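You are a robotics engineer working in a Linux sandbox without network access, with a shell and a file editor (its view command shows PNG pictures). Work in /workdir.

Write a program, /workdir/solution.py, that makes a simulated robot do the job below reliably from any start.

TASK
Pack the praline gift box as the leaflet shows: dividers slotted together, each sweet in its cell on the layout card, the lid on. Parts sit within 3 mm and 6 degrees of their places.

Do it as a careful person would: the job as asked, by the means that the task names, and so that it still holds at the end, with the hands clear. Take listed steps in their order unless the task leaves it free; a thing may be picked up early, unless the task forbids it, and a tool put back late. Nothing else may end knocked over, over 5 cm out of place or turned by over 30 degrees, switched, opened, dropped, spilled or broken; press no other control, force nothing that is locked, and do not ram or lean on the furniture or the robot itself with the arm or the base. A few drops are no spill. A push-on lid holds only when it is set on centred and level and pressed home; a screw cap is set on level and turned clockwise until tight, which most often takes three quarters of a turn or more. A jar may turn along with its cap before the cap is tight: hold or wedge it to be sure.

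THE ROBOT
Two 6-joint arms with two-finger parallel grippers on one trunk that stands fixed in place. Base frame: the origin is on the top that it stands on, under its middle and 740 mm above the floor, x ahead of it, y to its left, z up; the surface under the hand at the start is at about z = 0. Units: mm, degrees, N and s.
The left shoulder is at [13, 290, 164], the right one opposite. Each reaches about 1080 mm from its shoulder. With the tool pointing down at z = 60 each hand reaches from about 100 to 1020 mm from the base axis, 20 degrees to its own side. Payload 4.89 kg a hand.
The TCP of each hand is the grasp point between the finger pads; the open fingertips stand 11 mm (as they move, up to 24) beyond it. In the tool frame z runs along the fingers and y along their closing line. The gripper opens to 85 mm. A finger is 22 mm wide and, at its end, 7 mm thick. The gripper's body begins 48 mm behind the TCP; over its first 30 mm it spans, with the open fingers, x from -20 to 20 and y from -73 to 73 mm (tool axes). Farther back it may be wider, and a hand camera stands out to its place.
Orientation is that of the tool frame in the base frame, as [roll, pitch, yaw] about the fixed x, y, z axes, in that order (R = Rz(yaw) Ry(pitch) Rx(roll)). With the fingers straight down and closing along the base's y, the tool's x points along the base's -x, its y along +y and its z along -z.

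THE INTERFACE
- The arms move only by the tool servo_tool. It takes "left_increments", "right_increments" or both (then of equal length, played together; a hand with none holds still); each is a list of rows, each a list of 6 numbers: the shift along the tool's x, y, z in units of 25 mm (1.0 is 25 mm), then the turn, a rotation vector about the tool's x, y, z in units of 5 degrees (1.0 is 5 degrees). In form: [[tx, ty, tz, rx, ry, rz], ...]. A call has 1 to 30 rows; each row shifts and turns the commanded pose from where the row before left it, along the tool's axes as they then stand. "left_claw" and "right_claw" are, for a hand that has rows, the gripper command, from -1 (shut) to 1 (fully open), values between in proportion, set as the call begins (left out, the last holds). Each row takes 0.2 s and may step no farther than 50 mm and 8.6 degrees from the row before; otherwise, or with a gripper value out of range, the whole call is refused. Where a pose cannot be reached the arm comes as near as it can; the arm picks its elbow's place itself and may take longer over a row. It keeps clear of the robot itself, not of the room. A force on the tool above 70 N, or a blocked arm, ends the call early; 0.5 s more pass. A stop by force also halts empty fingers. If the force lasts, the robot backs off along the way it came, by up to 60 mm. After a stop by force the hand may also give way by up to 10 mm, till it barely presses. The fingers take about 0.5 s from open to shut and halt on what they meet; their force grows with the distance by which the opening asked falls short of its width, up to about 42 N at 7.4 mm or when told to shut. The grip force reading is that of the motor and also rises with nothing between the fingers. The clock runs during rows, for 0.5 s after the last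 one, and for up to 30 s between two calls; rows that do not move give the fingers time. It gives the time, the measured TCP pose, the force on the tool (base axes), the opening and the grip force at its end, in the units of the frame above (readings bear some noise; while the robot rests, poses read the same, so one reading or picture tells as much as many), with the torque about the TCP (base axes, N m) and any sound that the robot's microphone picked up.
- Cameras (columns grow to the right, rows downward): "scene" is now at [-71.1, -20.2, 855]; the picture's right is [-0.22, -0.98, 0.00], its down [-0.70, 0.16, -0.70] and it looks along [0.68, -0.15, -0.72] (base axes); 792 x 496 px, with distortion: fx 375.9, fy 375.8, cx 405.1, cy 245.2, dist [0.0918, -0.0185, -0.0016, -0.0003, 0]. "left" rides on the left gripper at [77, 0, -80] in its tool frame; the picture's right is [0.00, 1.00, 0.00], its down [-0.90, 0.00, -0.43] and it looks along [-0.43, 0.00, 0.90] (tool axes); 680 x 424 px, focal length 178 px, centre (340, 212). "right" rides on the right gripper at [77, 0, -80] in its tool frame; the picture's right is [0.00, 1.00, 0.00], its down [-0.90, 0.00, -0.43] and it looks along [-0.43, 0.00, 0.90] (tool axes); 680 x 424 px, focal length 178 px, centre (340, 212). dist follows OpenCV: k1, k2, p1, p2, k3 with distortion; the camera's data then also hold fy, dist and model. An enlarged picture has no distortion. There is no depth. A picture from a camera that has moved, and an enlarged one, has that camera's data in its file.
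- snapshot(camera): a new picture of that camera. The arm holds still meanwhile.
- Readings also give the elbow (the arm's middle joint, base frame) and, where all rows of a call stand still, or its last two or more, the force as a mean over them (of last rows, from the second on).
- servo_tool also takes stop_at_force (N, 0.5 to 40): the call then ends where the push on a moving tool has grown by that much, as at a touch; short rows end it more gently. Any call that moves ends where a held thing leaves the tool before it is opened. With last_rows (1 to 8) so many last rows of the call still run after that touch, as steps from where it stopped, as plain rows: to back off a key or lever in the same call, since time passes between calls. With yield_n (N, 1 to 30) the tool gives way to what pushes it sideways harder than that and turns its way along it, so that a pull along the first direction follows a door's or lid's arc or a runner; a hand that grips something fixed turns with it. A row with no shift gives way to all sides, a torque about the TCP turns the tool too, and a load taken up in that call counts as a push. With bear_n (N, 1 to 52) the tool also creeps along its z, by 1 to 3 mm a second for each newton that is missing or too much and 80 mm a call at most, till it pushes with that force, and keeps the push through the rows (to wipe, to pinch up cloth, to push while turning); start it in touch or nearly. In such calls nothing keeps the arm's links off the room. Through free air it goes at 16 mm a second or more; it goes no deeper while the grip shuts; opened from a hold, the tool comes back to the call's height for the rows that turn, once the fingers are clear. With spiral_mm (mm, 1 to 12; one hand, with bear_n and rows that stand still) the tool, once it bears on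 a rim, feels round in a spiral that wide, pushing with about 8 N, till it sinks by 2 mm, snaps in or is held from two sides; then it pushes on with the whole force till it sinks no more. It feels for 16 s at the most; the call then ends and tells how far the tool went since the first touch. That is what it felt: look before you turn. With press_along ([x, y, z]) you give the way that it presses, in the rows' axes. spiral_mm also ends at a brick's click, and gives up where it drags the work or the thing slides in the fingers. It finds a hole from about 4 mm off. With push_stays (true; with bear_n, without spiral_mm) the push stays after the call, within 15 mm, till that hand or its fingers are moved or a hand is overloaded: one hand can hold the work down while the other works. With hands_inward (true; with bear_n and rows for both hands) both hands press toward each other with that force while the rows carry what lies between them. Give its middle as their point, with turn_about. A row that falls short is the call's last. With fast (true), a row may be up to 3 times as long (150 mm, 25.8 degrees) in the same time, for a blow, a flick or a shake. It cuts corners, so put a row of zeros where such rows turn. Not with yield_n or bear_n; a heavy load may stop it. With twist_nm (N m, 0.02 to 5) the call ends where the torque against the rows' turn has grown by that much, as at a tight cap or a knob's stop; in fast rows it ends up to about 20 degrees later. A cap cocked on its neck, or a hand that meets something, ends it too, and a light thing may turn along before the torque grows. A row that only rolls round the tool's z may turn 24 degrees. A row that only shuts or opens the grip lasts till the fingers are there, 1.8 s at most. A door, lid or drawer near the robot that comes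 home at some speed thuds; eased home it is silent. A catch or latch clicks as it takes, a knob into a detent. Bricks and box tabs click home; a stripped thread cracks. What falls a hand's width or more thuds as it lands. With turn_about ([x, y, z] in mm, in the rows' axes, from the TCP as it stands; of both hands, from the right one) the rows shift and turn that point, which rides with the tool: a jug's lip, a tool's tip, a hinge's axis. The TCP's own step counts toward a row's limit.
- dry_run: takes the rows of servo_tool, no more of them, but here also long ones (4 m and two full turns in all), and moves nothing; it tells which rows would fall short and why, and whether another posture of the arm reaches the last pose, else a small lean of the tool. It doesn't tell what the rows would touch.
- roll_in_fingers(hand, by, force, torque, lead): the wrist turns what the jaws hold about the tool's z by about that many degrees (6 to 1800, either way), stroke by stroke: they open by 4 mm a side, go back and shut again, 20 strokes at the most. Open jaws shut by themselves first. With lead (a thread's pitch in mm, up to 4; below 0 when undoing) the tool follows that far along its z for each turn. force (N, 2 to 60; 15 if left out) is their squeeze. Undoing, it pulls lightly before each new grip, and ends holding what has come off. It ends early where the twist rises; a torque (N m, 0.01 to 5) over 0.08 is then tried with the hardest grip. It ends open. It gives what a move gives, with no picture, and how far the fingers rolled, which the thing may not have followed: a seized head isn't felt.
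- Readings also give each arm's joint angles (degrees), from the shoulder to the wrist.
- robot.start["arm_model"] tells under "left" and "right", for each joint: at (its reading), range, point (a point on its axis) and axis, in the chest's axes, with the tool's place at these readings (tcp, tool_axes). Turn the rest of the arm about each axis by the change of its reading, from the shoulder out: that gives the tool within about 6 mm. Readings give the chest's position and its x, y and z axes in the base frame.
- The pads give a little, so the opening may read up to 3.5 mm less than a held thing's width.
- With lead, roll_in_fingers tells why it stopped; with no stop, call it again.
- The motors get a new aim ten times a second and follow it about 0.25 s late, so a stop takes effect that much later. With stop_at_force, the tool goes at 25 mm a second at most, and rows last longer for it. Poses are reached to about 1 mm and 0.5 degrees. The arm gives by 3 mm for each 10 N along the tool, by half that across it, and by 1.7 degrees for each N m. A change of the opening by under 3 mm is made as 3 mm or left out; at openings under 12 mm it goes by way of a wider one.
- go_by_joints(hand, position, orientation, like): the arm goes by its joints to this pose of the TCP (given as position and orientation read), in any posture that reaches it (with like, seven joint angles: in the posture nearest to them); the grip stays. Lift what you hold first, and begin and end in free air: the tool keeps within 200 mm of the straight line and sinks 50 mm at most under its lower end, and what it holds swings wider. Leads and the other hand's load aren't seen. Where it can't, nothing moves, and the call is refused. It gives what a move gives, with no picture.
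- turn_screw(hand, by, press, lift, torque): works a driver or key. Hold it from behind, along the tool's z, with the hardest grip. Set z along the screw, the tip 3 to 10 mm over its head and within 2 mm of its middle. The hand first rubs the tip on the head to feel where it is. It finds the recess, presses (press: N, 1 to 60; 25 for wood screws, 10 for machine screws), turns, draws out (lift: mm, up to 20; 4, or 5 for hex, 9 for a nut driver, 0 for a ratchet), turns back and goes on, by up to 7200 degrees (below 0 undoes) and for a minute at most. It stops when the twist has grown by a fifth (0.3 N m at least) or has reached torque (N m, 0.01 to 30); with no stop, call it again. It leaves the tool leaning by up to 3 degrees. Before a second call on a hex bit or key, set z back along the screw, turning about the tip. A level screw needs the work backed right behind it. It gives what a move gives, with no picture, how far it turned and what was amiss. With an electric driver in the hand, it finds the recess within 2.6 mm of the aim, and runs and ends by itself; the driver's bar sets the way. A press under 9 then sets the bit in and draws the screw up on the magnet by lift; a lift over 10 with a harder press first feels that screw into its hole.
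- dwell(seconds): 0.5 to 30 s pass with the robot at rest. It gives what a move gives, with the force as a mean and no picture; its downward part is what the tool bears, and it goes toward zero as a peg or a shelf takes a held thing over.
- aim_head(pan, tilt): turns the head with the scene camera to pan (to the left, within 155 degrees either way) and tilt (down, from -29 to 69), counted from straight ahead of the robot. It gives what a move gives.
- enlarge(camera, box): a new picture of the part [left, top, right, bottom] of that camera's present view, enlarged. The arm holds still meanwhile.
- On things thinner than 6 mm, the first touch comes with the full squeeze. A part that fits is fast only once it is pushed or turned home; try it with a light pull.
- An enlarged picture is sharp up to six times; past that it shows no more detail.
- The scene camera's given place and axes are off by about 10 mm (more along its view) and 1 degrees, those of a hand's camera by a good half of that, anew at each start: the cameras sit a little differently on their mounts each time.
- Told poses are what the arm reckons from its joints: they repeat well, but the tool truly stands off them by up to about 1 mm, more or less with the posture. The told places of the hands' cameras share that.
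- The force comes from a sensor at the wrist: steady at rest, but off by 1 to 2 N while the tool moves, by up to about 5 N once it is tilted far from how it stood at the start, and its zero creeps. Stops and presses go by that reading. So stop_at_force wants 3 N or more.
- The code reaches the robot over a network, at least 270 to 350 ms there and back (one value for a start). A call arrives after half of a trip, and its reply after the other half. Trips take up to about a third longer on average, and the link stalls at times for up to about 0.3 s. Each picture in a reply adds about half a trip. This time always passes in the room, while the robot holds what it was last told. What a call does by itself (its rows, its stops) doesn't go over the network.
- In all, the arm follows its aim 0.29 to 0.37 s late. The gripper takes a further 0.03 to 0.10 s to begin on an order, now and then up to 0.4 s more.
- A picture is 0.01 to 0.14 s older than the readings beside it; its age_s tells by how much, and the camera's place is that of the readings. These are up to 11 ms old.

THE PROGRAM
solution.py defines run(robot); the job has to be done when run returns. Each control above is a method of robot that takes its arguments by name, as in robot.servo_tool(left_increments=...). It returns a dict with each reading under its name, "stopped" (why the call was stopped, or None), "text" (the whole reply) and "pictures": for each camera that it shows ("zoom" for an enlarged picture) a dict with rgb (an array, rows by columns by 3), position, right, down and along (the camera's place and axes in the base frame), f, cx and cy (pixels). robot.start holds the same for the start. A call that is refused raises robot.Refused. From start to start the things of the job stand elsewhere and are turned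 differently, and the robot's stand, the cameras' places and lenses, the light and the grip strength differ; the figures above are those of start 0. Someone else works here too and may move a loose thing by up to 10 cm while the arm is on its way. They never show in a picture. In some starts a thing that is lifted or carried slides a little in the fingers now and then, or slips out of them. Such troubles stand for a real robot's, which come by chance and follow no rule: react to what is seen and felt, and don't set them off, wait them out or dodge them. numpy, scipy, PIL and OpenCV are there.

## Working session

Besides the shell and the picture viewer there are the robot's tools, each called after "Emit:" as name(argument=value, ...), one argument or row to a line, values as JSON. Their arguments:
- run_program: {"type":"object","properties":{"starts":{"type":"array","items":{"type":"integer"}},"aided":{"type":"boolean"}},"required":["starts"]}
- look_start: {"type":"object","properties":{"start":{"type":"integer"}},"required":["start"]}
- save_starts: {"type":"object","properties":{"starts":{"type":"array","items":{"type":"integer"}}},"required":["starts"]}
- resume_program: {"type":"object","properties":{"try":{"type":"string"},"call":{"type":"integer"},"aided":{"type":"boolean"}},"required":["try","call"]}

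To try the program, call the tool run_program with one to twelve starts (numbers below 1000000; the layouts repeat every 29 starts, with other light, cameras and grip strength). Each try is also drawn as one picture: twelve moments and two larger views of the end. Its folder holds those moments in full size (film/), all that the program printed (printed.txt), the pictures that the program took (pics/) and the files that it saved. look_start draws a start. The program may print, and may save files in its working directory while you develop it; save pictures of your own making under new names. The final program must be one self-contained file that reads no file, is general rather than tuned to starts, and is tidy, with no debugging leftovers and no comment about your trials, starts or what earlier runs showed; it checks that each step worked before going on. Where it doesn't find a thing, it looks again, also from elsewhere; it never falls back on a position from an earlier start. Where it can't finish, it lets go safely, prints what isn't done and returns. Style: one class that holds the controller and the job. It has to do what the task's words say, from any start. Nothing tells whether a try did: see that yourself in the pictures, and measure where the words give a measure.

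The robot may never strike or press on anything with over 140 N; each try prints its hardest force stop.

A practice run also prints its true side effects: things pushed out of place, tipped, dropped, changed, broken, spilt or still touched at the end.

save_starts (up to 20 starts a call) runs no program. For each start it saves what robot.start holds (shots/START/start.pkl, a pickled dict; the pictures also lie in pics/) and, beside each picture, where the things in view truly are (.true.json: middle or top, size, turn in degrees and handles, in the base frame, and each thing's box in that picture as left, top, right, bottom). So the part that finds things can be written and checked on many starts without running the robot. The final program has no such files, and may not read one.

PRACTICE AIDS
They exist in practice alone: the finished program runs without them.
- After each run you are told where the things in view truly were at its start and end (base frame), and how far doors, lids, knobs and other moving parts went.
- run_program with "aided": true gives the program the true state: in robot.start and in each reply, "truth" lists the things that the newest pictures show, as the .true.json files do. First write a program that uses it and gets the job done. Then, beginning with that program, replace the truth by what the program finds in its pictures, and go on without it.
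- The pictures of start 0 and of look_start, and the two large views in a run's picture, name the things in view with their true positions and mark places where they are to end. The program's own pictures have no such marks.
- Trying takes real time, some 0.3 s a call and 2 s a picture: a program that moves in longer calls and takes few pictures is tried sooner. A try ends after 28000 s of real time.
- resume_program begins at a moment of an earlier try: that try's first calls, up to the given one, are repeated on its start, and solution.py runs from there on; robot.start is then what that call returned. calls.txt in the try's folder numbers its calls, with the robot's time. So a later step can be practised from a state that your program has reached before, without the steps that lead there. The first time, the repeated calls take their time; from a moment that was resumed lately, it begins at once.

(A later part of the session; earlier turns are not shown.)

Emit:
run_program(
  starts=[111,116,117,119,122,125,126,130,133,134],
  aided=true,
)

```text
start 111: the program ran to its end; ended at 195 s after 73 calls; force stops 0; side effects: none; picture: runs/053_start111/film.png
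truly, at the start (base frame, mm): gift box middle [348.0, 95.0, 11.0], turned -88.0 degrees; long divider middle [372.0, 315.0, 15.0], turned -90.0 degrees; short divider middle [284.0, 315.0, 15.0], turned -90.0 degrees; long divider middle [416.0, 315.0, 15.0], turned -90.0 degrees; short divider middle [328.0, 315.0, 15.0], turned -90.0 degrees; dark praline middle [420.0, -130.0, 16.0], turned -88.0 degrees; white praline middle [350.0, -75.0, 15.0], turned -87.0 degrees; raspberry praline middle [417.0, -189.0, 16.0], turned -78.0 degrees; pistachio praline middle [361.0, -180.0, 15.0], turned -66.0 degrees; foiled praline middle [397.0, -65.0, 16.0], turned -84.0 degrees; blueberry praline middle [363.0, -132.0, 15.0], turned -81.0 degrees; marzipan bar middle [290.0, -142.0, 15.0], turned -86.0 degrees; ribboned lid middle [425.0, 533.0, 26.0], turned -83.0 degrees; praline leaflet middle [616.0, -42.0, 133.0], turned -93.0 degrees; layout card middle [560.0, 313.0, 89.0], turned -89.0 degrees
truly, at the end (base frame, mm): gift box middle [348.0, 95.0, 11.0], turned -88.0 degrees; long divider middle [372.0, 315.0, 15.0], turned -90.0 degrees; short divider middle [284.0, 315.0, 15.0], turned -90.0 degrees; long divider middle [416.0, 315.0, 15.0], turned -90.0 degrees; short divider middle [328.0, 315.0, 15.0], turned -90.0 degrees; dark praline middle [420.0, -130.0, 16.0], turned -88.0 degrees; white praline middle [350.0, -75.0, 15.0], turned -87.0 degrees; raspberry praline middle [417.0, -189.0, 16.0], turned -78.0 degrees; pistachio praline middle [361.0, -180.0, 15.0], turned -66.0 degrees; foiled praline middle [397.0, -65.0, 16.0], turned -84.0 degrees; blueberry praline middle [363.0, -132.0, 15.0], turned -81.0 degrees; marzipan bar middle [290.0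, -142.0, 15.0], turned -86.0 degrees; ribboned lid middle [425.0, 533.0, 26.0], turned -83.0 degrees; layout card middle [560.0, 313.0, 89.0], turned -89.0 degrees
Gave up: could not find the layout card. Not packed: long divider, long divider, short divider, short divider, raspberry praline, pistachio praline, blueberry praline, dark praline, foiled praline, white praline, marzipan bar, lid.
calls 73 pics 56 cpu 103 wall 394

start 116: the program ran to its end; ended at 764 s after 384 calls; force stops 0; side effects: none; picture: runs/053_start116/film.png
truly, at the start (base frame, mm): gift box middle [755.0, -205.0, 11.0], turned 90.0 degrees; long divider middle [728.0, -415.0, 15.0], turned 90.0 degrees; short divider middle [816.0, -415.0, 15.0], turned 90.0 degrees; long divider middle [684.0, -415.0, 15.0], turned 90.0 degrees; short divider middle [772.0, -415.0, 15.0], turned 90.0 degrees; dark praline middle [691.0, 30.0, 16.0], turned 83.0 degrees; white praline middle [753.0, -21.0, 15.0], turned 103.0 degrees; raspberry praline middle [682.0, 82.0, 16.0], turned 94.0 degrees; pistachio praline middle [754.0, 78.0, 15.0], turned 86.0 degrees; foiled praline middle [697.0, -20.0, 16.0], turned 94.0 degrees; blueberry praline middle [737.0, 30.0, 15.0], turned 93.0 degrees; marzipan bar middle [806.0, 41.0, 15.0], turned 91.0 degrees; ribboned lid middle [762.0, -580.0, 26.0], turned 97.0 degrees; praline leaflet middle [513.0, -65.0, 133.0], turned 89.0 degrees; layout card middle [556.0, -572.0, 89.0], turned 67.0 degrees
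truly, at the end (base frame, mm): gift box middle [755.0, -206.0, 11.0], turned 90.0 degrees; long divider middle [737.0, -206.0, 16.0], turned 90.0 degrees; short divider middle [741.0, -227.0, 16.0], turned 180.0 degrees; long divider middle [779.0, -206.0, 16.0], turned 90.0 degrees; short divider middle [741.0, -185.0, 16.0], turned 180.0 degrees; dark praline middle [715.0, -247.0, 19.0], turned 87.0 degrees; white praline middle [717.0, -205.0, 18.0], turned 90.0 degrees; raspberry praline middle [715.0, -164.0, 19.0], turned 93.0 degrees; pistachio praline middle [759.0, -247.0, 18.0], turned 87.0 degrees; foiled praline middle [757.0, -206.0, 19.0], turned 93.0 degrees; blueberry praline middle [758.0, -164.0, 18.0], turned 87.0 degrees; marzipan bar middle [800.0, -206.0, 18.0], turned 90.0 degrees; ribboned lid middle [755.0, -206.0, 32.0], turned 90.0 degrees; praline leaflet middle [513.0, -65.0, 133.0], turned 89.0 degrees; layout card middle [556.0, -572.0, 89.0], turned 67.0 degrees
Trying again: stopped in row 5 (right hand): the held thing left the tool; the commanded pose is now the measured one.
The box is packed and its lid is on.
calls 384 pics 150 cpu 98 wall 1049

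start 117: the program ran to its end; ended at 723 s after 378 calls; force stops 0; side effects: none; picture: runs/053_start117/film.png
truly, at the start (base frame, mm): gift box middle [761.0, -202.0, 11.0], turned 85.0 degrees; long divider middle [728.0, -415.0, 15.0], turned 90.0 degrees; short divider middle [816.0, -415.0, 15.0], turned 90.0 degrees; long divider middle [684.0, -415.0, 15.0], turned 90.0 degrees; short divider middle [772.0, -415.0, 15.0], turned 90.0 degrees; dark praline middle [686.0, 36.0, 16.0], turned 90.0 degrees; white praline middle [748.0, -18.0, 15.0], turned 90.0 degrees; raspberry praline middle [682.0, 98.0, 16.0], turned 89.0 degrees; pistachio praline middle [733.0, 92.0, 15.0], turned 105.0 degrees; foiled praline middle [681.0, -33.0, 16.0], turned 72.0 degrees; blueberry praline middle [735.0, 37.0, 15.0], turned 93.0 degrees; marzipan bar middle [796.0, 15.0, 15.0], turned 98.0 degrees; ribboned lid middle [790.0, -634.0, 26.0], turned 85.0 degrees; praline leaflet middle [530.0, -67.0, 133.0], turned 91.0 degrees; layout card middle [482.0, -425.0, 89.0], turned 70.0 degrees
truly, at the end (base frame, mm): gift box middle [761.0, -202.0, 11.0], turned 85.0 degrees; long divider middle [744.0, -200.0, 16.0], turned 84.0 degrees; short divider middle [746.0, -221.0, 16.0], turned 174.0 degrees; long divider middle [785.0, -204.0, 16.0], turned 84.0 degrees; short divider middle [750.0, -180.0, 16.0], turned 175.0 degrees; dark praline middle [719.0, -239.0, 19.0], turned 93.0 degrees; white praline middle [723.0, -197.0, 18.0], turned 85.0 degrees; raspberry praline middle [726.0, -156.0, 19.0], turned 93.0 degrees; pistachio praline middle [760.0, -244.0, 18.0], turned 107.0 degrees; foiled praline middle [763.0, -201.0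, 19.0], turned 74.0 degrees; blueberry praline middle [768.0, -161.0, 18.0], turned 81.0 degrees; marzipan bar middle [805.0, -206.0, 18.0], turned 85.0 degrees; ribboned lid middle [762.0, -201.0, 32.0], turned 85.0 degrees; praline leaflet middle [530.0, -67.0, 133.0], turned 91.0 degrees; layout card middle [482.0, -425.0, 89.0], turned 70.0 degrees
Trying again: stopped in row 3 (right hand): the held thing left the tool; the commanded pose is now the measured one.
The box is packed and its lid is on.
calls 378 pics 148 cpu 100 wall 1016

start 119: the program ran to its end; ended at 790 s after 398 calls; force stops 0; side effects: none; picture: runs/053_start119/film.png
truly, at the start (base frame, mm): gift box middle [363.0, 52.0, 11.0], turned -88.0 degrees; long divider middle [372.0, 265.0, 15.0], turned -90.0 degrees; short divider middle [284.0, 265.0, 15.0], turned -90.0 degrees; long divider middle [416.0, 265.0, 15.0], turned -90.0 degrees; short divider middle [328.0, 265.0, 15.0], turned -90.0 degrees; dark praline middle [415.0, -176.0, 16.0], turned -90.0 degrees; white praline middle [364.0, -139.0, 15.0], turned -88.0 degrees; raspberry praline middle [413.0, -229.0, 16.0], turned -99.0 degrees; pistachio praline middle [361.0, -241.0, 15.0], turned -65.0 degrees; foiled praline middle [410.0, -110.0, 16.0], turned -89.0 degrees; blueberry praline middle [365.0, -186.0, 15.0], turned -100.0 degrees; marzipan bar middle [300.0, -167.0, 15.0], turned -93.0 degrees; ribboned lid middle [299.0, 455.0, 26.0], turned -114.0 degrees; layout card middle [520.0, 438.0, 89.0], turned -98.0 degrees; praline leaflet middle [605.0, -25.0, 133.0], turned -95.0 degrees
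truly, at the end (base frame, mm): gift box middle [364.0, 52.0, 11.0], turned -88.0 degrees; long divider middle [382.0, 53.0, 16.0], turned -88.0 degrees; short divider middle [377.0, 74.0, 16.0], turned 2.0 degrees; long divider middle [340.0, 51.0, 16.0], turned -88.0 degrees; short divider middle [379.0, 31.0, 16.0], turned 2.0 degrees; dark praline middle [402.0, 96.0, 19.0], turned -90.0 degrees; white praline middle [403.0, 53.0, 18.0], turned -88.0 degrees; raspberry praline middle [405.0, 12.0, 19.0], turned -99.0 degrees; pistachio praline middle [360.0, 94.0, 18.0], turned -68.0 degrees; foiled praline middle [361.0, 52.0, 19.0], turned -91.0 degrees; blueberry praline middle [363.0, 9.0, 18.0], turned -86.0 degrees; marzipan bar middle [320.0, 50.0, 18.0], turned -88.0 degrees; ribboned lid middle [365.0, 52.0, 32.0], turned -88.0 degrees; praline leaflet middle [605.0, -25.0, 133.0], turned -95.0 degrees; layout card middle [520.0, 438.0, 89.0], turned -98.0 degrees
Trying again: stopped in row 3 (left hand): the held thing left the tool; the commanded pose is now the measured one.
solution.py:656: RuntimeWarning: divide by zero encountered in divide
  pixels = np.stack([x / z, y / z], -1) * view.focal + view.centre
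The box is packed and its lid is on.
calls 398 pics 163 cpu 132 wall 1123

start 122: the program ran to its end; ended at 670 s after 338 calls; force stops 0; side effects: none; picture: runs/053_start122/film.png
truly, at the start (base frame, mm): gift box middle [732.0, 390.0, 11.0], turned 135.0 degrees; long divider middle [879.0, 221.0, 15.0], turned 135.0 degrees; short divider middle [941.0, 283.0, 15.0], turned 135.0 degrees; long divider middle [848.0, 190.0, 15.0], turned 135.0 degrees; short divider middle [910.0, 252.0, 15.0], turned 135.0 degrees; dark praline middle [534.0, 505.0, 16.0], turned 135.0 degrees; white praline middle [605.0, 509.0, 15.0], turned 134.0 degrees; raspberry praline middle [492.0, 547.0, 16.0], turned 141.0 degrees; pistachio praline middle [535.0, 569.0, 15.0], turned 138.0 degrees; foiled praline middle [575.0, 463.0, 16.0], turned 138.0 degrees; blueberry praline middle [580.0, 551.0, 15.0], turned 135.0 degrees; marzipan bar middle [614.0, 578.0, 15.0], turned 132.0 degrees; ribboned lid middle [1010.0, 85.0, 26.0], turned 162.0 degrees; praline leaflet middle [476.0, 327.0, 133.0], turned 129.0 degrees; layout card middle [782.0, 27.0, 89.0], turned 140.0 degrees
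truly, at the end (base frame, mm): gift box middle [732.0, 390.0, 11.0], turned 135.0 degrees; long divider middle [719.0, 377.0, 16.0], turned 135.0 degrees; short divider middle [737.0, 366.0, 16.0], turned -136.0 degrees; long divider middle [749.0, 407.0, 16.0], turned 135.0 degrees; short divider middle [708.0, 395.0, 16.0], turned -135.0 degrees; dark praline middle [733.0, 334.0, 19.0], turned 134.0 degrees; white praline middle [705.0, 363.0, 18.0], turned 135.0 degrees; raspberry praline middle [675.0, 392.0, 19.0], turned 144.0 degrees; pistachio praline middle [763.0, 362.0, 18.0], turned 138.0 degrees; foiled praline middle [734.0, 392.0, 19.0], turned 139.0 degrees; blueberry praline middle [705.0, 422.0, 18.0], turned 138.0 degrees; marzipan bar middle [763.0, 420.0, 18.0], turned 134.0 degrees; ribboned lid middle [732.0, 390.0, 32.0], turned 135.0 degrees; praline leaflet middle [476.0, 327.0, 133.0], turned 129.0 degrees; layout card middle [782.0, 27.0, 89.0], turned 140.0 degrees; stamp body middle [530.0, -601.0, 37.0], turned -45.0 degrees
The box is packed and its lid is on.
calls 338 pics 123 cpu 65 wall 894

start 125: the program ran to its end; ended at 1016 s after 485 calls; force stops 0; side effects: none; picture: runs/053_start125/film.png
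truly, at the start (base frame, mm): gift box middle [743.0, 387.0, 11.0], turned 142.0 degrees; long divider middle [879.0, 221.0, 15.0], turned 135.0 degrees; short divider middle [941.0, 283.0, 15.0], turned 135.0 degrees; long divider middle [848.0, 190.0, 15.0], turned 135.0 degrees; short divider middle [910.0, 252.0, 15.0], turned 135.0 degrees; dark praline middle [533.0, 512.0, 16.0], turned 132.0 degrees; white praline middle [611.0, 514.0, 15.0], turned 137.0 degrees; raspberry praline middle [497.0, 559.0, 16.0], turned 132.0 degrees; pistachio praline middle [530.0, 599.0, 15.0], turned 138.0 degrees; foiled praline middle [572.0, 473.0, 16.0], turned 143.0 degrees; blueberry praline middle [561.0, 557.0, 15.0], turned 134.0 degrees; marzipan bar middle [616.0, 585.0, 15.0], turned 135.0 degrees; ribboned lid middle [1086.0, 149.0, 26.0], turned 118.0 degrees; praline leaflet middle [460.0, 351.0, 133.0], turned 137.0 degrees; layout card middle [795.0, -9.0, 89.0], turned 155.0 degrees
truly, at the end (base frame, mm): gift box middle [742.0, 388.0, 11.0], turned 142.0 degrees; long divider middle [731.0, 373.0, 16.0], turned 142.0 degrees; short divider middle [750.0, 364.0, 16.0], turned -128.0 degrees; long divider middle [756.0, 406.0, 16.0], turned 142.0 degrees; short divider middle [717.0, 390.0, 16.0], turned -128.0 degrees; dark praline middle [751.0, 331.0, 19.0], turned 130.0 degrees; white praline middle [718.0, 357.0, 18.0], turned 142.0 degrees; raspberry praline middle [685.0, 382.0, 19.0], turned 130.0 degrees; pistachio praline middle [778.0, 364.0, 18.0], turned 136.0 degrees; foiled praline middle [744.0, 390.0, 19.0], turned 144.0 degrees; blueberry praline middle [710.0, 416.0, 18.0], turned 145.0 degrees; marzipan bar middle [768.0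, 422.0, 18.0], turned 142.0 degrees; ribboned lid middle [742.0, 387.0, 32.0], turned 142.0 degrees; praline leaflet middle [460.0, 351.0, 133.0], turned 137.0 degrees; layout card middle [795.0, -9.0, 89.0], turned 155.0 degrees; stamp body middle [530.0, -601.0, 37.0], turned -45.0 degrees
Trying again: stopped in row 4 (left hand): the held thing left the tool; the commanded pose is now the measured one.
Trying again: could not turn the short divider up.
The box is packed and its lid is on.
calls 485 pics 181 cpu 145 wall 1337

start 126: the program ran to its end; ended at 602 s after 351 calls; force stops 0; side effects: none; picture: runs/053_start126/film.png
truly, at the start (base frame, mm): gift box middle [363.0, 112.0, 11.0], turned -91.0 degrees; long divider middle [372.0, 315.0, 15.0], turned -90.0 degrees; short divider middle [284.0, 315.0, 15.0], turned -90.0 degrees; long divider middle [416.0, 315.0, 15.0], turned -90.0 degrees; short divider middle [328.0, 315.0, 15.0], turned -90.0 degrees; dark praline middle [412.0, -141.0, 16.0], turned -86.0 degrees; white praline middle [353.0, -87.0, 15.0], turned -101.0 degrees; raspberry praline middle [404.0, -194.0, 16.0], turned -83.0 degrees; pistachio praline middle [358.0, -177.0, 15.0], turned -95.0 degrees; foiled praline middle [410.0, -64.0, 16.0], turned -74.0 degrees; blueberry praline middle [347.0, -132.0, 15.0], turned -93.0 degrees; marzipan bar middle [288.0, -120.0, 15.0], turned -96.0 degrees; ribboned lid middle [266.0, 503.0, 26.0], turned -83.0 degrees; praline leaflet middle [619.0, -68.0, 133.0], turned -89.0 degrees; layout card middle [574.0, 310.0, 89.0], turned -73.0 degrees
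truly, at the end (base frame, mm): gift box middle [363.0, 112.0, 11.0], turned -91.0 degrees; long divider middle [381.0, 112.0, 16.0], turned -91.0 degrees; short divider middle [376.0, 91.0, 16.0], turned -1.0 degrees; long divider middle [339.0, 112.0, 16.0], turned -91.0 degrees; short divider middle [377.0, 132.0, 16.0], turned -1.0 degrees; dark praline middle [402.0, 154.0, 19.0], turned -87.0 degrees; white praline middle [402.0, 111.0, 18.0], turned -91.0 degrees; raspberry praline middle [401.0, 69.0, 19.0], turned -87.0 degrees; pistachio praline middle [361.0, 155.0, 18.0], turned -95.0 degrees; foiled praline middle [360.0, 113.0, 19.0], turned -75.0 degrees; blueberry praline middle [359.0, 70.0, 18.0], turned -94.0 degrees; marzipan bar middle [318.0, 112.0, 18.0], turned -91.0 degrees; ribboned lid middle [363.0, 112.0, 32.0], turned -91.0 degrees; layout card middle [574.0, 310.0, 89.0], turned -73.0 degrees; praline leaflet middle [619.0, -68.0, 133.0], turned -89.0 degrees
Trying again: the marzipan bar has moved.
The box is packed and its lid is on.
calls 351 pics 136 cpu 73 wall 823

start 130: the program ran to its end; ended at 186 s after 64 calls; force stops 0; side effects: none; picture: runs/053_start130/film.png
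truly, at the start (base frame, mm): gift box middle [735.0, 406.0, 11.0], turned 129.0 degrees; long divider middle [879.0, 221.0, 15.0], turned 135.0 degrees; short divider middle [941.0, 283.0, 15.0], turned 135.0 degrees; long divider middle [848.0, 190.0, 15.0], turned 135.0 degrees; short divider middle [910.0, 252.0, 15.0], turned 135.0 degrees; dark praline middle [537.0, 513.0, 16.0], turned 141.0 degrees; white praline middle [596.0, 507.0, 15.0], turned 131.0 degrees; raspberry praline middle [486.0, 560.0, 16.0], turned 135.0 degrees; pistachio praline middle [540.0, 593.0, 15.0], turned 132.0 degrees; foiled praline middle [574.0, 465.0, 16.0], turned 135.0 degrees; blueberry praline middle [571.0, 548.0, 15.0], turned 136.0 degrees; marzipan bar middle [628.0, 588.0, 15.0], turned 131.0 degrees; ribboned lid middle [1028.0, 50.0, 26.0], turned 125.0 degrees; praline leaflet middle [473.0, 344.0, 133.0], turned 132.0 degrees; layout card middle [824.0, 2.0, 89.0], turned 145.0 degrees
truly, at the end (base frame, mm): gift box middle [735.0, 406.0, 11.0], turned 129.0 degrees; long divider middle [879.0, 221.0, 15.0], turned 135.0 degrees; short divider middle [941.0, 283.0, 15.0], turned 135.0 degrees; long divider middle [848.0, 190.0, 15.0], turned 135.0 degrees; short divider middle [910.0, 252.0, 15.0], turned 135.0 degrees; dark praline middle [537.0, 513.0, 16.0], turned 141.0 degrees; white praline middle [596.0, 507.0, 15.0], turned 131.0 degrees; raspberry praline middle [486.0, 560.0, 16.0], turned 135.0 degrees; pistachio praline middle [540.0, 593.0, 15.0], turned 132.0 degrees; foiled praline middle [574.0, 465.0, 16.0], turned 135.0 degrees; blueberry praline middle [571.0, 548.0, 15.0], turned 136.0 degrees; marzipan bar middle [628.0, 588.0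, 15.0], turned 131.0 degrees; ribboned lid middle [1028.0, 50.0, 26.0], turned 125.0 degrees; stamp body middle [530.0, -601.0, 37.0], turned -45.0 degrees
Gave up: could not find the leaflet. Not packed: long divider, long divider, short divider, short divider, raspberry praline, pistachio praline, blueberry praline, dark praline, foiled praline, white praline, marzipan bar, lid.
calls 64 pics 47 cpu 104 wall 378

start 133: the program ran to its end; ended at 684 s after 355 calls; force stops 0; side effects: none; picture: runs/053_start133/film.png
truly, at the start (base frame, mm): gift box middle [738.0, 392.0, 11.0], turned 133.0 degrees; long divider middle [879.0, 221.0, 15.0], turned 135.0 degrees; short divider middle [941.0, 283.0, 15.0], turned 135.0 degrees; long divider middle [848.0, 190.0, 15.0], turned 135.0 degrees; short divider middle [910.0, 252.0, 15.0], turned 135.0 degrees; dark praline middle [534.0, 520.0, 16.0], turned 133.0 degrees; white praline middle [617.0, 518.0, 15.0], turned 143.0 degrees; raspberry praline middle [504.0, 561.0, 16.0], turned 130.0 degrees; pistachio praline middle [549.0, 595.0, 15.0], turned 132.0 degrees; foiled praline middle [584.0, 469.0, 16.0], turned 132.0 degrees; blueberry praline middle [572.0, 547.0, 15.0], turned 131.0 degrees; marzipan bar middle [622.0, 591.0, 15.0], turned 135.0 degrees; ribboned lid middle [1024.0, 70.0, 26.0], turned 171.0 degrees; praline leaflet middle [442.0, 358.0, 133.0], turned 134.0 degrees; layout card middle [759.0, -13.0, 89.0], turned 128.0 degrees
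truly, at the end (base frame, mm): gift box middle [737.0, 391.0, 11.0], turned 133.0 degrees; long divider middle [724.0, 379.0, 16.0], turned 133.0 degrees; short divider middle [741.0, 367.0, 16.0], turned -137.0 degrees; long divider middle [755.0, 408.0, 16.0], turned 133.0 degrees; short divider middle [713.0, 397.0, 16.0], turned -137.0 degrees; dark praline middle [738.0, 335.0, 19.0], turned 131.0 degrees; white praline middle [708.0, 365.0, 18.0], turned 133.0 degrees; raspberry praline middle [680.0, 395.0, 19.0], turned 129.0 degrees; pistachio praline middle [769.0, 364.0, 18.0], turned 130.0 degrees; foiled praline middle [740.0, 394.0, 19.0], turned 130.0 degrees; blueberry praline middle [711.0, 424.0, 18.0], turned 137.0 degrees; marzipan bar middle [769.0, 421.0, 18.0], turned 133.0 degrees; ribboned lid middle [738.0, 391.0, 32.0], turned 133.0 degrees; praline leaflet middle [442.0, 358.0, 133.0], turned 134.0 degrees; layout card middle [759.0, -13.0, 89.0], turned 128.0 degrees; stamp body middle [530.0, -601.0, 37.0], turned -45.0 degrees
The box is packed and its lid is on.
calls 355 pics 126 cpu 76 wall 935

start 134: the program ran to its end; ended at 736 s after 370 calls; force stops 0; side effects: none; picture: runs/053_start134/film.png
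truly, at the start (base frame, mm): gift box middle [744.0, 400.0, 11.0], turned 141.0 degrees; long divider middle [879.0, 221.0, 15.0], turned 135.0 degrees; short divider middle [941.0, 283.0, 15.0], turned 135.0 degrees; long divider middle [848.0, 190.0, 15.0], turned 135.0 degrees; short divider middle [910.0, 252.0, 15.0], turned 135.0 degrees; dark praline middle [523.0, 515.0, 16.0], turned 133.0 degrees; white praline middle [610.0, 504.0, 15.0], turned 127.0 degrees; raspberry praline middle [497.0, 549.0, 16.0], turned 132.0 degrees; pistachio praline middle [522.0, 588.0, 15.0], turned 143.0 degrees; foiled praline middle [582.0, 465.0, 16.0], turned 152.0 degrees; blueberry praline middle [581.0, 556.0, 15.0], turned 130.0 degrees; marzipan bar middle [613.0, 597.0, 15.0], turned 132.0 degrees; ribboned lid middle [1048.0, 141.0, 26.0], turned 133.0 degrees; praline leaflet middle [441.0, 367.0, 133.0], turned 135.0 degrees
truly, at the end (base frame, mm): gift box middle [744.0, 400.0, 11.0], turned 141.0 degrees; long divider middle [733.0, 386.0, 16.0], turned 141.0 degrees; short divider middle [752.0, 377.0, 16.0], turned -129.0 degrees; long divider middle [759.0, 419.0, 16.0], turned 141.0 degrees; short divider middle [720.0, 403.0, 16.0], turned -129.0 degrees; dark praline middle [752.0, 343.0, 19.0], turned 133.0 degrees; white praline middle [720.0, 371.0, 18.0], turned 142.0 degrees; raspberry praline middle [687.0, 396.0, 19.0], turned 130.0 degrees; pistachio praline middle [779.0, 377.0, 18.0], turned 145.0 degrees; foiled praline middle [746.0, 402.0, 19.0], turned 149.0 degrees; blueberry praline middle [713.0, 429.0, 18.0], turned 144.0 degrees; marzipan bar middle [771.0, 434.0, 18.0], turned 141.0 degrees; ribboned lid middle [745.0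, 400.0, 32.0], turned 141.0 degrees; layout card middle [853.0, 30.0, 89.0], turned 149.0 degrees; praline leaflet middle [441.0, 367.0, 133.0], turned 135.0 degrees; stamp body middle [530.0, -601.0, 37.0], turned -45.0 degrees
The box is packed and its lid is on.
calls 370 pics 132 cpu 74 wall 981
```

```bash
cd /workdir; grep -E "(spot|recog) (leaflet|layout card)" runs/053_start111/trace.txt | cut -c1-260 | head -30; echo; grep -E "(spot|recog) (leaflet|layout card)" runs/053_start130/trace.txt | cut -c1-260 | head -30
```

```text
[14 #7] spot layout card 0.90+0.51 err [-9.   2.6  0.   1.2]; 0.81+0.52 err [-4.   0.6  0.   3.7]
[15 #8]   recog layout card 0.88+0.31 err [-12.    2.5   0.    0.1]
[16 #9]   recog layout card 0.88+0.35 err [-11.5   2.2   0.    0.1]
[17 #10]   recog layout card 0.88+0.36 err [-11.6   2.5   0.    0.1]
[17 #10] spot leaflet 0.86+0.62 err [ 7.2  7.   0.  -1.1]; 0.64+0.40 err [ 204.8  153.7    0.  -126.1]
[18 #11]   recog leaflet 0.86+0.38 err [7.6 3.5 0.  1. ]
[19 #12]   recog leaflet 0.60+0.20 err [ 204.7  151.5    0.  -128.4]
[20 #13]   recog leaflet 0.63+0.20 err [ 206.1  153.7    0.  -126.4]
[22 #14] spot layout card 0.55+0.18 err [ 451.9 -230.9    0.    23.8]; 0.55+0.17 err [380.5 -96.6   0.  122.7]
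[23 #15]   recog layout card 0.51+0.16 err [ 482.  -206.8    0.    41.2]
[24 #16]   recog layout card 0.54+0.15 err [380.7 -97.    0.  122.8]
[25 #17]   recog layout card 0.48+0.11 err [ 367.  -209.     0.    22.6]
[25 #17] spot leaflet 0.55+0.18 err [ 508.  -626.4    0.   -27.2]; 0.48+0.20 err [ 491.7 -597.7    0.   -37.1]
[26 #18]   recog leaflet 0.54+0.06 err [ 506.2 -623.3    0.   -27.2]
[27 #19]   recog leaflet 0.53+0.07 err [ 505.3 -622.5    0.   -27.5]
[28 #20]   recog leaflet 0.56+0.06 err [ 317.9 -461.4    0.   -27.2]
[30 #21] spot layout card 0.93+0.71 err [-17.1   2.    0.    1.9]; 0.70+0.44 err [-28.7   6.    0.   -6.6]
[31 #22]   recog layout card 0.91+0.42 err [-20.1   2.    0.    0.1]
[32 #23]   recog layout card 0.91+0.40 err [-21.4   2.7   0.    0.1]
[33 #24]   recog layout card 0.91+0.44 err [-20.    1.8   0.    0.1]
[33 #24] spot leaflet 0.73+0.63 err [-0.6  2.2  0.   0.8]; 0.60+0.29 err [131.6  27.2   0.  175.5]
[34 #25]   recog leaflet 0.72+0.39 err [0.9 0.9 0.  1.7]
[35 #26]   recog leaflet 0.58+0.20 err [131.6  27.2   0.  175.5]
[36 #27]   recog leaflet 0.59+0.18 err [132.8  27.2   0.  175.5]
[38 #28] spot layout card 0.94+0.59 err [-0.1  3.5  0.   1.1]; 0.84+0.48 err [4.2 1.2 0.  3.9]
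[39 #29]   recog layout card 0.93+0.28 err [-1.6  3.4  0.   0.1]
[40 #30]   recog layout card 0.93+0.28 err [-1.8  4.3  0.   0.1]
[41 #31]   recog layout card 0.93+0.27 err [-2.   3.5  0.   0.1]
[41 #31] spot leaflet 0.75+0.67 err [15.4  6.3  0.  -0.2]; 0.41+0.36 err [ 221.1  141.1    0.  -133.6]
[42 #32]   recog leaflet 0.75+0.50 err [14.4  6.5  0.  -0.9]

[14 #7] spot layout card 0.91+0.58 err [11.4 -2.5  0.  -1.3]; 0.68+0.50 err [ 7.4 -1.1  0.  -6. ]
[15 #8]   recog layout card 0.91+0.40 err [11.4 -2.5  0.  -1. ]
[16 #9]   recog layout card 0.91+0.41 err [11.  -3.1  0.  -1.6]
[17 #10]   recog layout card 0.91+0.41 err [11.  -3.   0.  -1.6]
[17 #10] spot leaflet 0.87+0.55 err [-1.8 -1.1  0.   0.5]; 0.65+0.33 err [ 192.1  143.8    0.  -127.7]
[18 #11]   recog leaflet 0.89+0.35 err [-2.9 -4.   0.   1. ]
[19 #12]   recog leaflet 0.65+0.27 err [ 191.9  143.9    0.  -127.4]
[20 #13]   recog leaflet 0.62+0.12 err [ 126.2   46.2    0.  -175.4]
[22 #14] spot layout card 0.50+0.50 err [ 1.8 -8.7  0.  -1.5]; 0.45+0.51 err [ 4.  -8.2  0.   0.1]
[23 #15]   recog layout card 0.51+0.41 err [-1.7 -3.7  0.  -6.6]
[24 #16]   recog layout card 0.49+0.40 err [-1.7 -4.4  0.  -6.6]
[25 #17]   recog layout card 0.69+0.14 err [ 470.  -187.8    0.   122.1]
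[25 #17] spot leaflet 0.60+0.16 err [120.4  17.3   0.  177.1]; 0.60+0.15 err [ -7.4  22.8   0.  175.1]
[26 #18]   recog leaflet 0.60+0.18 err [120.4  15.8   0.  176.4]
[27 #19]   recog leaflet 0.59+0.12 err [ -6.9  29.7   0.  178.1]
[28 #20]   recog leaflet 0.57+0.21 err [-40.8 -62.3   0.  131.1]
[30 #21] spot layout card 0.91+0.73 err [15.9 -3.4  0.  -1.6]; 0.86+0.73 err [16.  -3.5  0.  -1.6]
[31 #22]   recog layout card 0.92+0.48 err [15.5 -2.7  0.  -1.5]
[31 #22] spot leaflet 0.59+0.23 err [ 134.    58.7    0.  -172.1]; 0.59+0.23 err [138.9  31.8   0.  174.8]
[32 #23]   recog leaflet 0.56+0.19 err [ 133.1   68.4    0.  -168.2]
[33 #24]   recog leaflet 0.56+0.21 err [ 132.9   69.     0.  -168.2]
[34 #25]   recog leaflet 0.53+0.23 err [ 110.8   97.6    0.  -157.3]
[36 #26] spot leaflet 0.80+0.63 err [-5.5 -0.5  0.   0.4]; 0.66+0.35 err [  78.9  147.6    0.  -133. ]
[37 #27]   recog leaflet 0.80+0.42 err [-8.2 -2.   0.   0.4]
[38 #28]   recog leaflet 0.67+0.21 err [  78.9  147.6    0.  -133. ]
[39 #29]   recog leaflet 0.67+0.21 err [  79.4  147.4    0.  -133. ]
[41 #30] spot leaflet 0.63+0.16 err [131.7  26.1   0.  176.8]; 0.58+0.14 err [ -1.2  28.7   0.  175.1]
[42 #31]   recog leaflet 0.59+0.21 err [ 127.5   29.     0.  -177.7]
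[43 #32]   recog leaflet 0.56+0.09 err [ -1.9  29.7   0.  175.1]
[44 #33]   recog leaflet 0.64+0.18 err [ 132.2   44.8    0.  -175. ]
```

```bash
cd /workdir; wc -l src/*.py; sed -n 1,330p src/d_job.py
```

```text
   199 src/a_geom.py
   133 src/b_fallen.py
   390 src/b_vision.py
   221 src/c_models.py
   893 src/d_job.py
   123 src/z_dev.py
  1959 total


# ---------------------------------------------------------------- the job

ROW_UNITS = np.array([25, 25, 25, 5, 5, 5])
ROOM = 25               # what the arm should keep from everything
LEAST_ROOM = 6          # and what it must
ABOVE_ALL = 300         # a height that clears the leaflet and the card wherever they stand
LOOKOUT = 400
SWEET_SQUEEZE = 4.2     # how far under a sweet's width the fingers are asked to shut
FIRM_PUSH = 13
EDGE_GRIP = 19          # an opening that holds a divider by its edges without bending it
CELL_GAP = 25           # the widest opening with which the fingers fit into a cell
UPRIGHT = 12            # up to this slant a thing counts as standing
TRIES = 16
UNCALIBRATED = (16, 16, 12, 3)      # how far off in x, y, z and yaw the box may seem before calibration


class Trouble(Exception):
    """A step that didn't work."""


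class Packer:
    """Finds the parts, packs them in the leaflet's order and checks each step."""

    def __init__(self, robot):
        self.robot, self.state = robot, robot.start
        self.hand = self.aim = self.held = None
        self.mount = np.eye(4)      # from the camera's told pose to its true one
        self.bias = np.eye(4)       # from the tool's pose as it reads to the pose that goes with the camera's
        self.table = 0
        self.idle_arm = np.zeros((0, 3))
        self.random = np.random.default_rng(0)
        self.mat, self.board, self.rack = the_mat(), the_board(), the_rack()
        self.box, self.lid = the_box(), the_lid()
        self.leaflet, self.card, self.bar, self.pralines = the_leaflet(), the_card(), the_bar(), the_pralines()
        self.dividers = [divider(True, flat(0, y, FLOOR)) for y in GUIDES]
        self.dividers += [divider(False, flat(x, SHORT_MIDDLE, FLOOR, 90)) for x in CROSSINGS]
        self.bar.place = flat(0, BAR_ROW, FLOOR)
        self.to_pack = [*self.dividers, *self.pralines, self.bar, self.lid]
        self.packed = []

    # ------------------------------------------------------------ what is known

    def known(self, *but):
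        things = [self.mat, self.board, self.rack, self.box, self.leaflet, self.card, *self.to_pack]
        return [thing for thing in things if thing.pose is not None and thing not in but]

    def boxed(self, thing):
        return (abs(apply(inv(self.box.pose), thing.pose[:3, 3])[:2]) < 60).all()

    def contents(self, thing):
        """What lies in the thing, which is nothing unless it is the box."""
        loose = [other for other in self.known(self.held, self.lid) if other in self.to_pack]
        return [other for other in loose if thing is self.box and self.boxed(other)]

    def bodies(self, *but):
        return [(thing.looks, self.pose() @ thing.in_hand if thing is self.held else thing.pose)
                for thing in self.known(*but)]

    def points(self, things):
        return np.vstack([np.zeros((0, 3))] + [apply(thing.pose, thing.body) for thing in things])

    def obstacles(self, *but):
        """Points on the other arm, and on the things that stand high enough to meet this one."""
        tall = [thing for thing in self.known(self.held, *but) if self.points([thing])[:, 2].max() > 45]
        return np.vstack([self.points(tall), self.idle_arm])

    def everything(self, *but):
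        """Points on all that a hand may meet when it leans close over the table."""
        return np.vstack([self.points(self.known(*but)), self.idle_arm])

    def relief_without(self, thing, centre, reach):
        return relief(self.bodies(thing), centre, reach, self.table)

    def goal(self, thing):
        """The thing's place in the box, the way round that takes the least turning."""
        place = self.box.pose @ thing.place
        turned = yaw_of(thing.pose) - yaw_of(place)
        return place @ flat(0, 0, 0, turned - (wrap(turned, thing.symmetry) if thing.symmetry else 0))

    # ------------------------------------------------------------ moving

    def use(self, hand):
        self.hand = hand
        self.aim = self.pose()

    def reading(self, name):
        return self.state[f'{self.hand}_{name}']

    def pose(self):
        rotation = Rotation.from_euler('xyz', self.reading('orientation'), degrees=True)
        return frame(self.reading('position'), rotation.as_matrix()) @ self.bias

    def follow(self, poses, gap=None, **options):
        """Leads the tool through the poses, and tells why it stopped short if it did."""
        rows = [(offset(a, b) / ROW_UNITS).tolist() for a, b in zip([self.aim, *poses], poses)]
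        if gap is not None:
            options[f'{self.hand}_claw'] = float(np.clip(2 * gap / FULL_GAP - 1, -1, 1))
        for first in range(0, len(rows), 30):
            batch = rows[first:first + 30]
            self.state = self.robot.servo_tool(**{f'{self.hand}_increments': batch}, **options)
            reached = poses[first + len(batch) - 1]
            error = offset(reached, self.pose())
            if self.state['stopped'] or abs(error).max() > 6:
                self.aim = self.pose()
                return self.state['stopped'] or 'the arm fell short'
            self.aim = reached @ twist(0.4 * error)
        return None

    def move(self, poses, **options):
        stopped = self.follow(poses, **options)
        if stopped:
            raise Trouble(stopped)

    def go(self, goal, pace=40, **options):
        self.move(sweep(self.hand, self.aim, goal, pace), **options)

    def rise(self, height, pace=20):
        self.go(raised(self.aim, height), pace)

    def lower(self, depth, pace, force=5):
        """Goes straight down by the depth, or until the tool touches; tells how far it came."""
        start = self.pose()[2, 3]
        self.follow(sweep(self.hand, self.aim, raised(self.aim, -depth), pace), stop_at_force=force)
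        return start - self.pose()[2, 3]

    def grip(self, gap):
        self.follow([self.aim] * 3, gap)

    def settle(self, goal, tolerance):
        """Brings the tool to the goal more closely than one move does, by coming back to it until it is there."""
        self.go(goal, 15)
        for attempt in range(40):
            if (abs(offset(goal, self.pose())) < np.array(tolerance) * (1 + attempt / 40)).all():
                return
            aside = raised(goal, 6) @ twist(self.random.uniform(-1, 1, 6) * [4, 4, 1, 1.5, 1.5, 1.5])
            self.move([aside, aside, goal])

    def underside(self, pose):
        """The height of the lowest point of the fingers and of what they hold."""
        lowest = apply(pose @ self.held.in_hand, self.held.body)[:, 2].min() if self.held else np.inf
        return min(lowest, fingertips(pose))

    def headroom(self, poses):
        """The height that the fingers and what they hold need, to pass over everything along the poses."""
        if self.leaflet.pose is None or self.card.pose is None:
            return ABOVE_ALL
        width = 15 + max(self.reading('finger_gap') / 2 + 20, self.held.radius + 10 if self.held else 0)
        tips = np.array(poses)[:, :2] @ [0, 0, FINGERTIP, 1]
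        points = self.points(self.known(self.held))
        return points[KDTree(tips).query(points[:, :2])[0] < width, 2].max(initial=20) + 14

    def way_to(self, goal):
        """The lowest way to the goal on which the arm stays clear, and the room that it leaves."""
        obstacles, best = self.obstacles(), None
        wanted = min(ROOM, *clearance(self.hand, [self.aim, goal], obstacles)) - 3
        least = self.headroom([self.aim, *sweep(self.hand, self.aim, goal, 15)])
        for extra in (0, 40, 90, 150, 240):
            ends = [raised(pose, max(0, least + extra - self.underside(pose))) for pose in (self.aim, goal)]
            stops = [self.aim, *ends, goal]
            poses = [pose for start, end in zip(stops, stops[1:]) if abs(offset(start, end)).max() > 0.01
                     for pose in sweep(self.hand, start, end, 25 if self.held else 45)] or [goal]
            way = Bag(poses=poses, room=clearance(self.hand, poses, obstacles).min())
            if best is None or way.room > best.room:
                best = way
            if way.room >= wanted:
                break
        return best

    def travel(self, goal, gap=None):
        way = self.way_to(goal)
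        if way.room < 0:
            raise Trouble('the arm has no clear way')
        self.move(way.poses, gap=gap)

    # ------------------------------------------------------------ looking

    def picture(self, points, margin):
        """A picture from the hand camera, enlarged to the points and a margin round them."""
        whole = view_of(self.robot.start['pictures'][self.hand])
        corners = points + margin * np.array(list(product((-1, 1), (-1, 1), (0,))))[:, None]
        pixels = project(whole, corners, self.pose() @ CAMERA @ self.mount)
        low, high = pixels.min((0, 1)).clip(0, whole.size), pixels.max((0, 1)).clip(0, whole.size)
        half = np.maximum(high - low, whole.size / 6) / 2
        middle = ((low + high) / 2).clip(half, whole.size - half)
        box = np.r_[middle - half, middle + half].astype(int).tolist()
        return self.robot.enlarge(camera=self.hand, box=box)['pictures']['zoom']

    def look(self, points, margin=10):
        """A view of the points; from here on the tool's pose is counted from where the camera was."""
        view = view_of(self.picture(points, margin), self.mount)
        change = inv(self.pose()) @ view.told @ inv(CAMERA)
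        self.bias, self.aim = self.bias @ change, self.aim @ change
        view.fingers = [(gripper(self.reading('finger_gap')), self.pose())]
        return view

    def stand_over(self, point, distance, yaw=None, tilt=0, gap=None):
        """Brings the camera to this distance from the point, as near to the given yaw and tilt as is clear."""
        yaw = yaw_of(self.aim) if yaw is None else yaw
        eye = (CAMERA @ self.mount)[:3, 3]
        options = np.array(list(product(range(-180, 180, 15), range(-50, 51, 10), (1, 0.85))))
        poses = np.array([flat(*point, yaw + spin) @ POINT_DOWN @ frame(rotation=turn([0, lean, 0]))
                          @ frame(-eye - share * distance * UP) for spin, lean, share in options])
        room = clearance(self.hand, poses, self.obstacles())
        costs = abs(options - [0, tilt, 1]) @ [0.2, 1.5, 100] + 5 * (ROOM - room).clip(0)
        for k in np.argsort(costs)[:200]:
            if room[k] > LEAST_ROOM and self.underside(poses[k]) >= self.headroom([poses[k]]):
                way = self.way_to(poses[k])
                if way.room > 0:
                    return self.move(way.poses, gap=gap)
        raise Trouble('there is no clear place to look from')

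    # ------------------------------------------------------------ finding and measuring

    def candidates(self, view, thing, centre, reach, count):
        centre = np.r_[centre[:2], self.table + thing.foot]
        if thing is self.box:
            return search_rim(view, thing, centre, reach, self.bodies(thing, *self.contents(thing)))
        rivals = self.known(thing, self.mat, self.board, self.rack, self.box) if thing in self.to_pack else ()
        return search(view, thing, centre, reach, self.points(rivals), self.bodies(thing), count)

    def recognise(self, view, thing, centre):
        """Notes the thing's pose if the view shows it close to the centre; the box keeps its way round."""
        found = self.candidates(view, thing, centre, 4 * thing.step, 3)[0]
        if found.sure:
            turned = yaw_of(thing.pose) - yaw_of(found.pose) if thing is self.box and thing.pose is not None else 0
            self.shift(thing, found.pose @ flat(0, 0, 0, 180 * round(turned / 180)))
        return found.sure

    def spot(self, view, thing, centre, reach):
        """Searches the view for the thing, and checks the likeliest places in enlarged pictures."""
        return any(self.recognise(self.look(apply(found.pose, thing.body), 20), thing, found.pose[:3, 3])
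                   for found in self.candidates(view, thing, centre, reach, 8)[:3] if found.likeness > thing.sure - 0.2)

    def find(self, things, centre, reach, distance):
        """Searches for the things round the centre, from one standpoint after another."""
        missing = list(things)
        facing = yaw_of(self.box.pose if self.box.pose is not None else self.mat.pose) - 90
        for x, y, spin in ((0, 0, 0), (0, 0, 180), (0, 1, 0), (0, -1, 0), (0, 1, 180), (0, -1, 180),
                           (1, 0, 90), (-1, 0, -90), (0, 2.5, 30), (0, -2.5, -30)):
            point = apply(flat(*centre[:2], 0, facing), np.array([x, y, 0]) * min(reach, 200))
            try:
                self.stand_over(point, distance, facing + spin, gap=None if self.held else FULL_GAP)
            except Trouble:
                continue
            view = self.look(point[None], reach + 30)
            missing = [thing for thing in missing if not self.spot(view, thing, point, reach)]
            if not missing:
                return
        raise Trouble('could not find the ' + ', the '.join(thing.name for thing in missing))

    def measure(self, thing, views, reach=12):
        """Fits the thing's pose, within reach of where it was, to the views, and tells whether they bear it out.

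        One view tells its place; two tell its height as well, and the slant of all but a sweet.
        """
        moves, spans = [X, Y] + [YAW] * (thing.period > 1), reach and spans_of(thing, reach)
        if len(views) > 1:
            moves += [Z] if thing.soft else [PITCH, Z, ROLL]
        method = triangulate if len(views) > 1 else fit
        yaws = (0, 90) if thing is self.lid and len(views) > 1 else (0,)
        result = max((method(views, thing.parts, thing.pose @ flat(0, 0, 0, yaw), np.array(moves), spans,
                             self.bodies(thing), thing.ground) for yaw in yaws), key=lambda result: result.support)
        seen = result.support > (BORNE_OUT if reach else 0.3)
        if seen:
            self.shift(thing, result.pose)
        return seen

    def shift(self, thing, pose):
        """Notes a thing's new pose; what is in the box goes along with it."""
        for content in self.contents(thing):
            content.pose = pose @ inv(thing.pose) @ content.pose
        thing.pose = pose

    def inspect(self, thing, spin=0):
        """Views of the thing: one from straight above, or one from either side of it."""
        views = []
        yaw = yaw_of(self.aim) + wrap(yaw_of(thing.pose) - yaw_of(self.aim), thing.period)
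        for aside in thing.standpoints:
            self.stand_over(apply(flat(*thing.pose[:3, 3], yaw), (0, aside, thing.height / 2)),
                            160 + 0.7 * thing.radius, yaw + spin, gap=None if self.held else 50)
            views.append(self.look(self.points([self.box if self.boxed(thing) else thing]), 20))
        return views

    def tour(self, point, reach):
        """Views of what lies within reach of the point, from as many of four sides as are clear."""
        views, yaw = [], yaw_of(self.aim)
        for spin, aside in ((0, -110), (0, 110), (90, 110), (90, -110)):
            try:
                self.stand_over(apply(flat(*point, yaw + spin), (0, aside, 0)), 170, yaw + spin, gap=FULL_GAP)
            except Trouble:
                continue
            views.append(self.look(point[None], reach))
        return views

    def find_fallen(self, thing):
        """Searches for a thing that may lie anyhow, round where it was last and then farther out."""
        last, others = np.r_[apply(thing.pose, thing.patches.middle)[:2], self.table + 10], self.bodies(thing)
        height = self.relief_without(thing, last, 400)
        toward_box = bearing(self.box.pose[:3, 3] - last)
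        for distance, heading in [(0, 0), *product([190], (0, 60, -60, 120, -120, 180))]:
            point = apply(flat(*last, toward_box + heading), (distance, 0, 0))
            for reach, margin in ((120, 0), (12, thing.radius)):
                views = self.tour(point, reach + margin)
                found = search_anyhow(views, thing, point, reach, others, height) if len(views) > 1 else None
                if not found or found.likeness < 0.08:
                    break
                point = apply(found.pose, thing.patches.middle)
            else:
                found = way_round(views, thing, found.pose, others, height)
                if found.support > 0.4:
                    thing.pose = level(found.pose) if thing.soft and slant(found.pose) < 6 else found.pose
                    return views
        return None

    def locate(self, thing):
        """Measures the thing, and searches for it if it is no longer where it was."""
        if thing.fallen:
            views = self.find_fallen(thing)
            if views is None:
                self.find([thing], self.box.pose[:3, 3], 420, 380)
                thing.fallen = False
            elif slant(thing.pose) > 6 or not self.boxed(thing):
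                return views
        for attempt in range(4):
            views = self.inspect(thing, 60 * attempt)
            if thing in self.contents(self.box) and not self.measure(self.box, views[:1], 3):
                self.locate(self.box)
                continue
```

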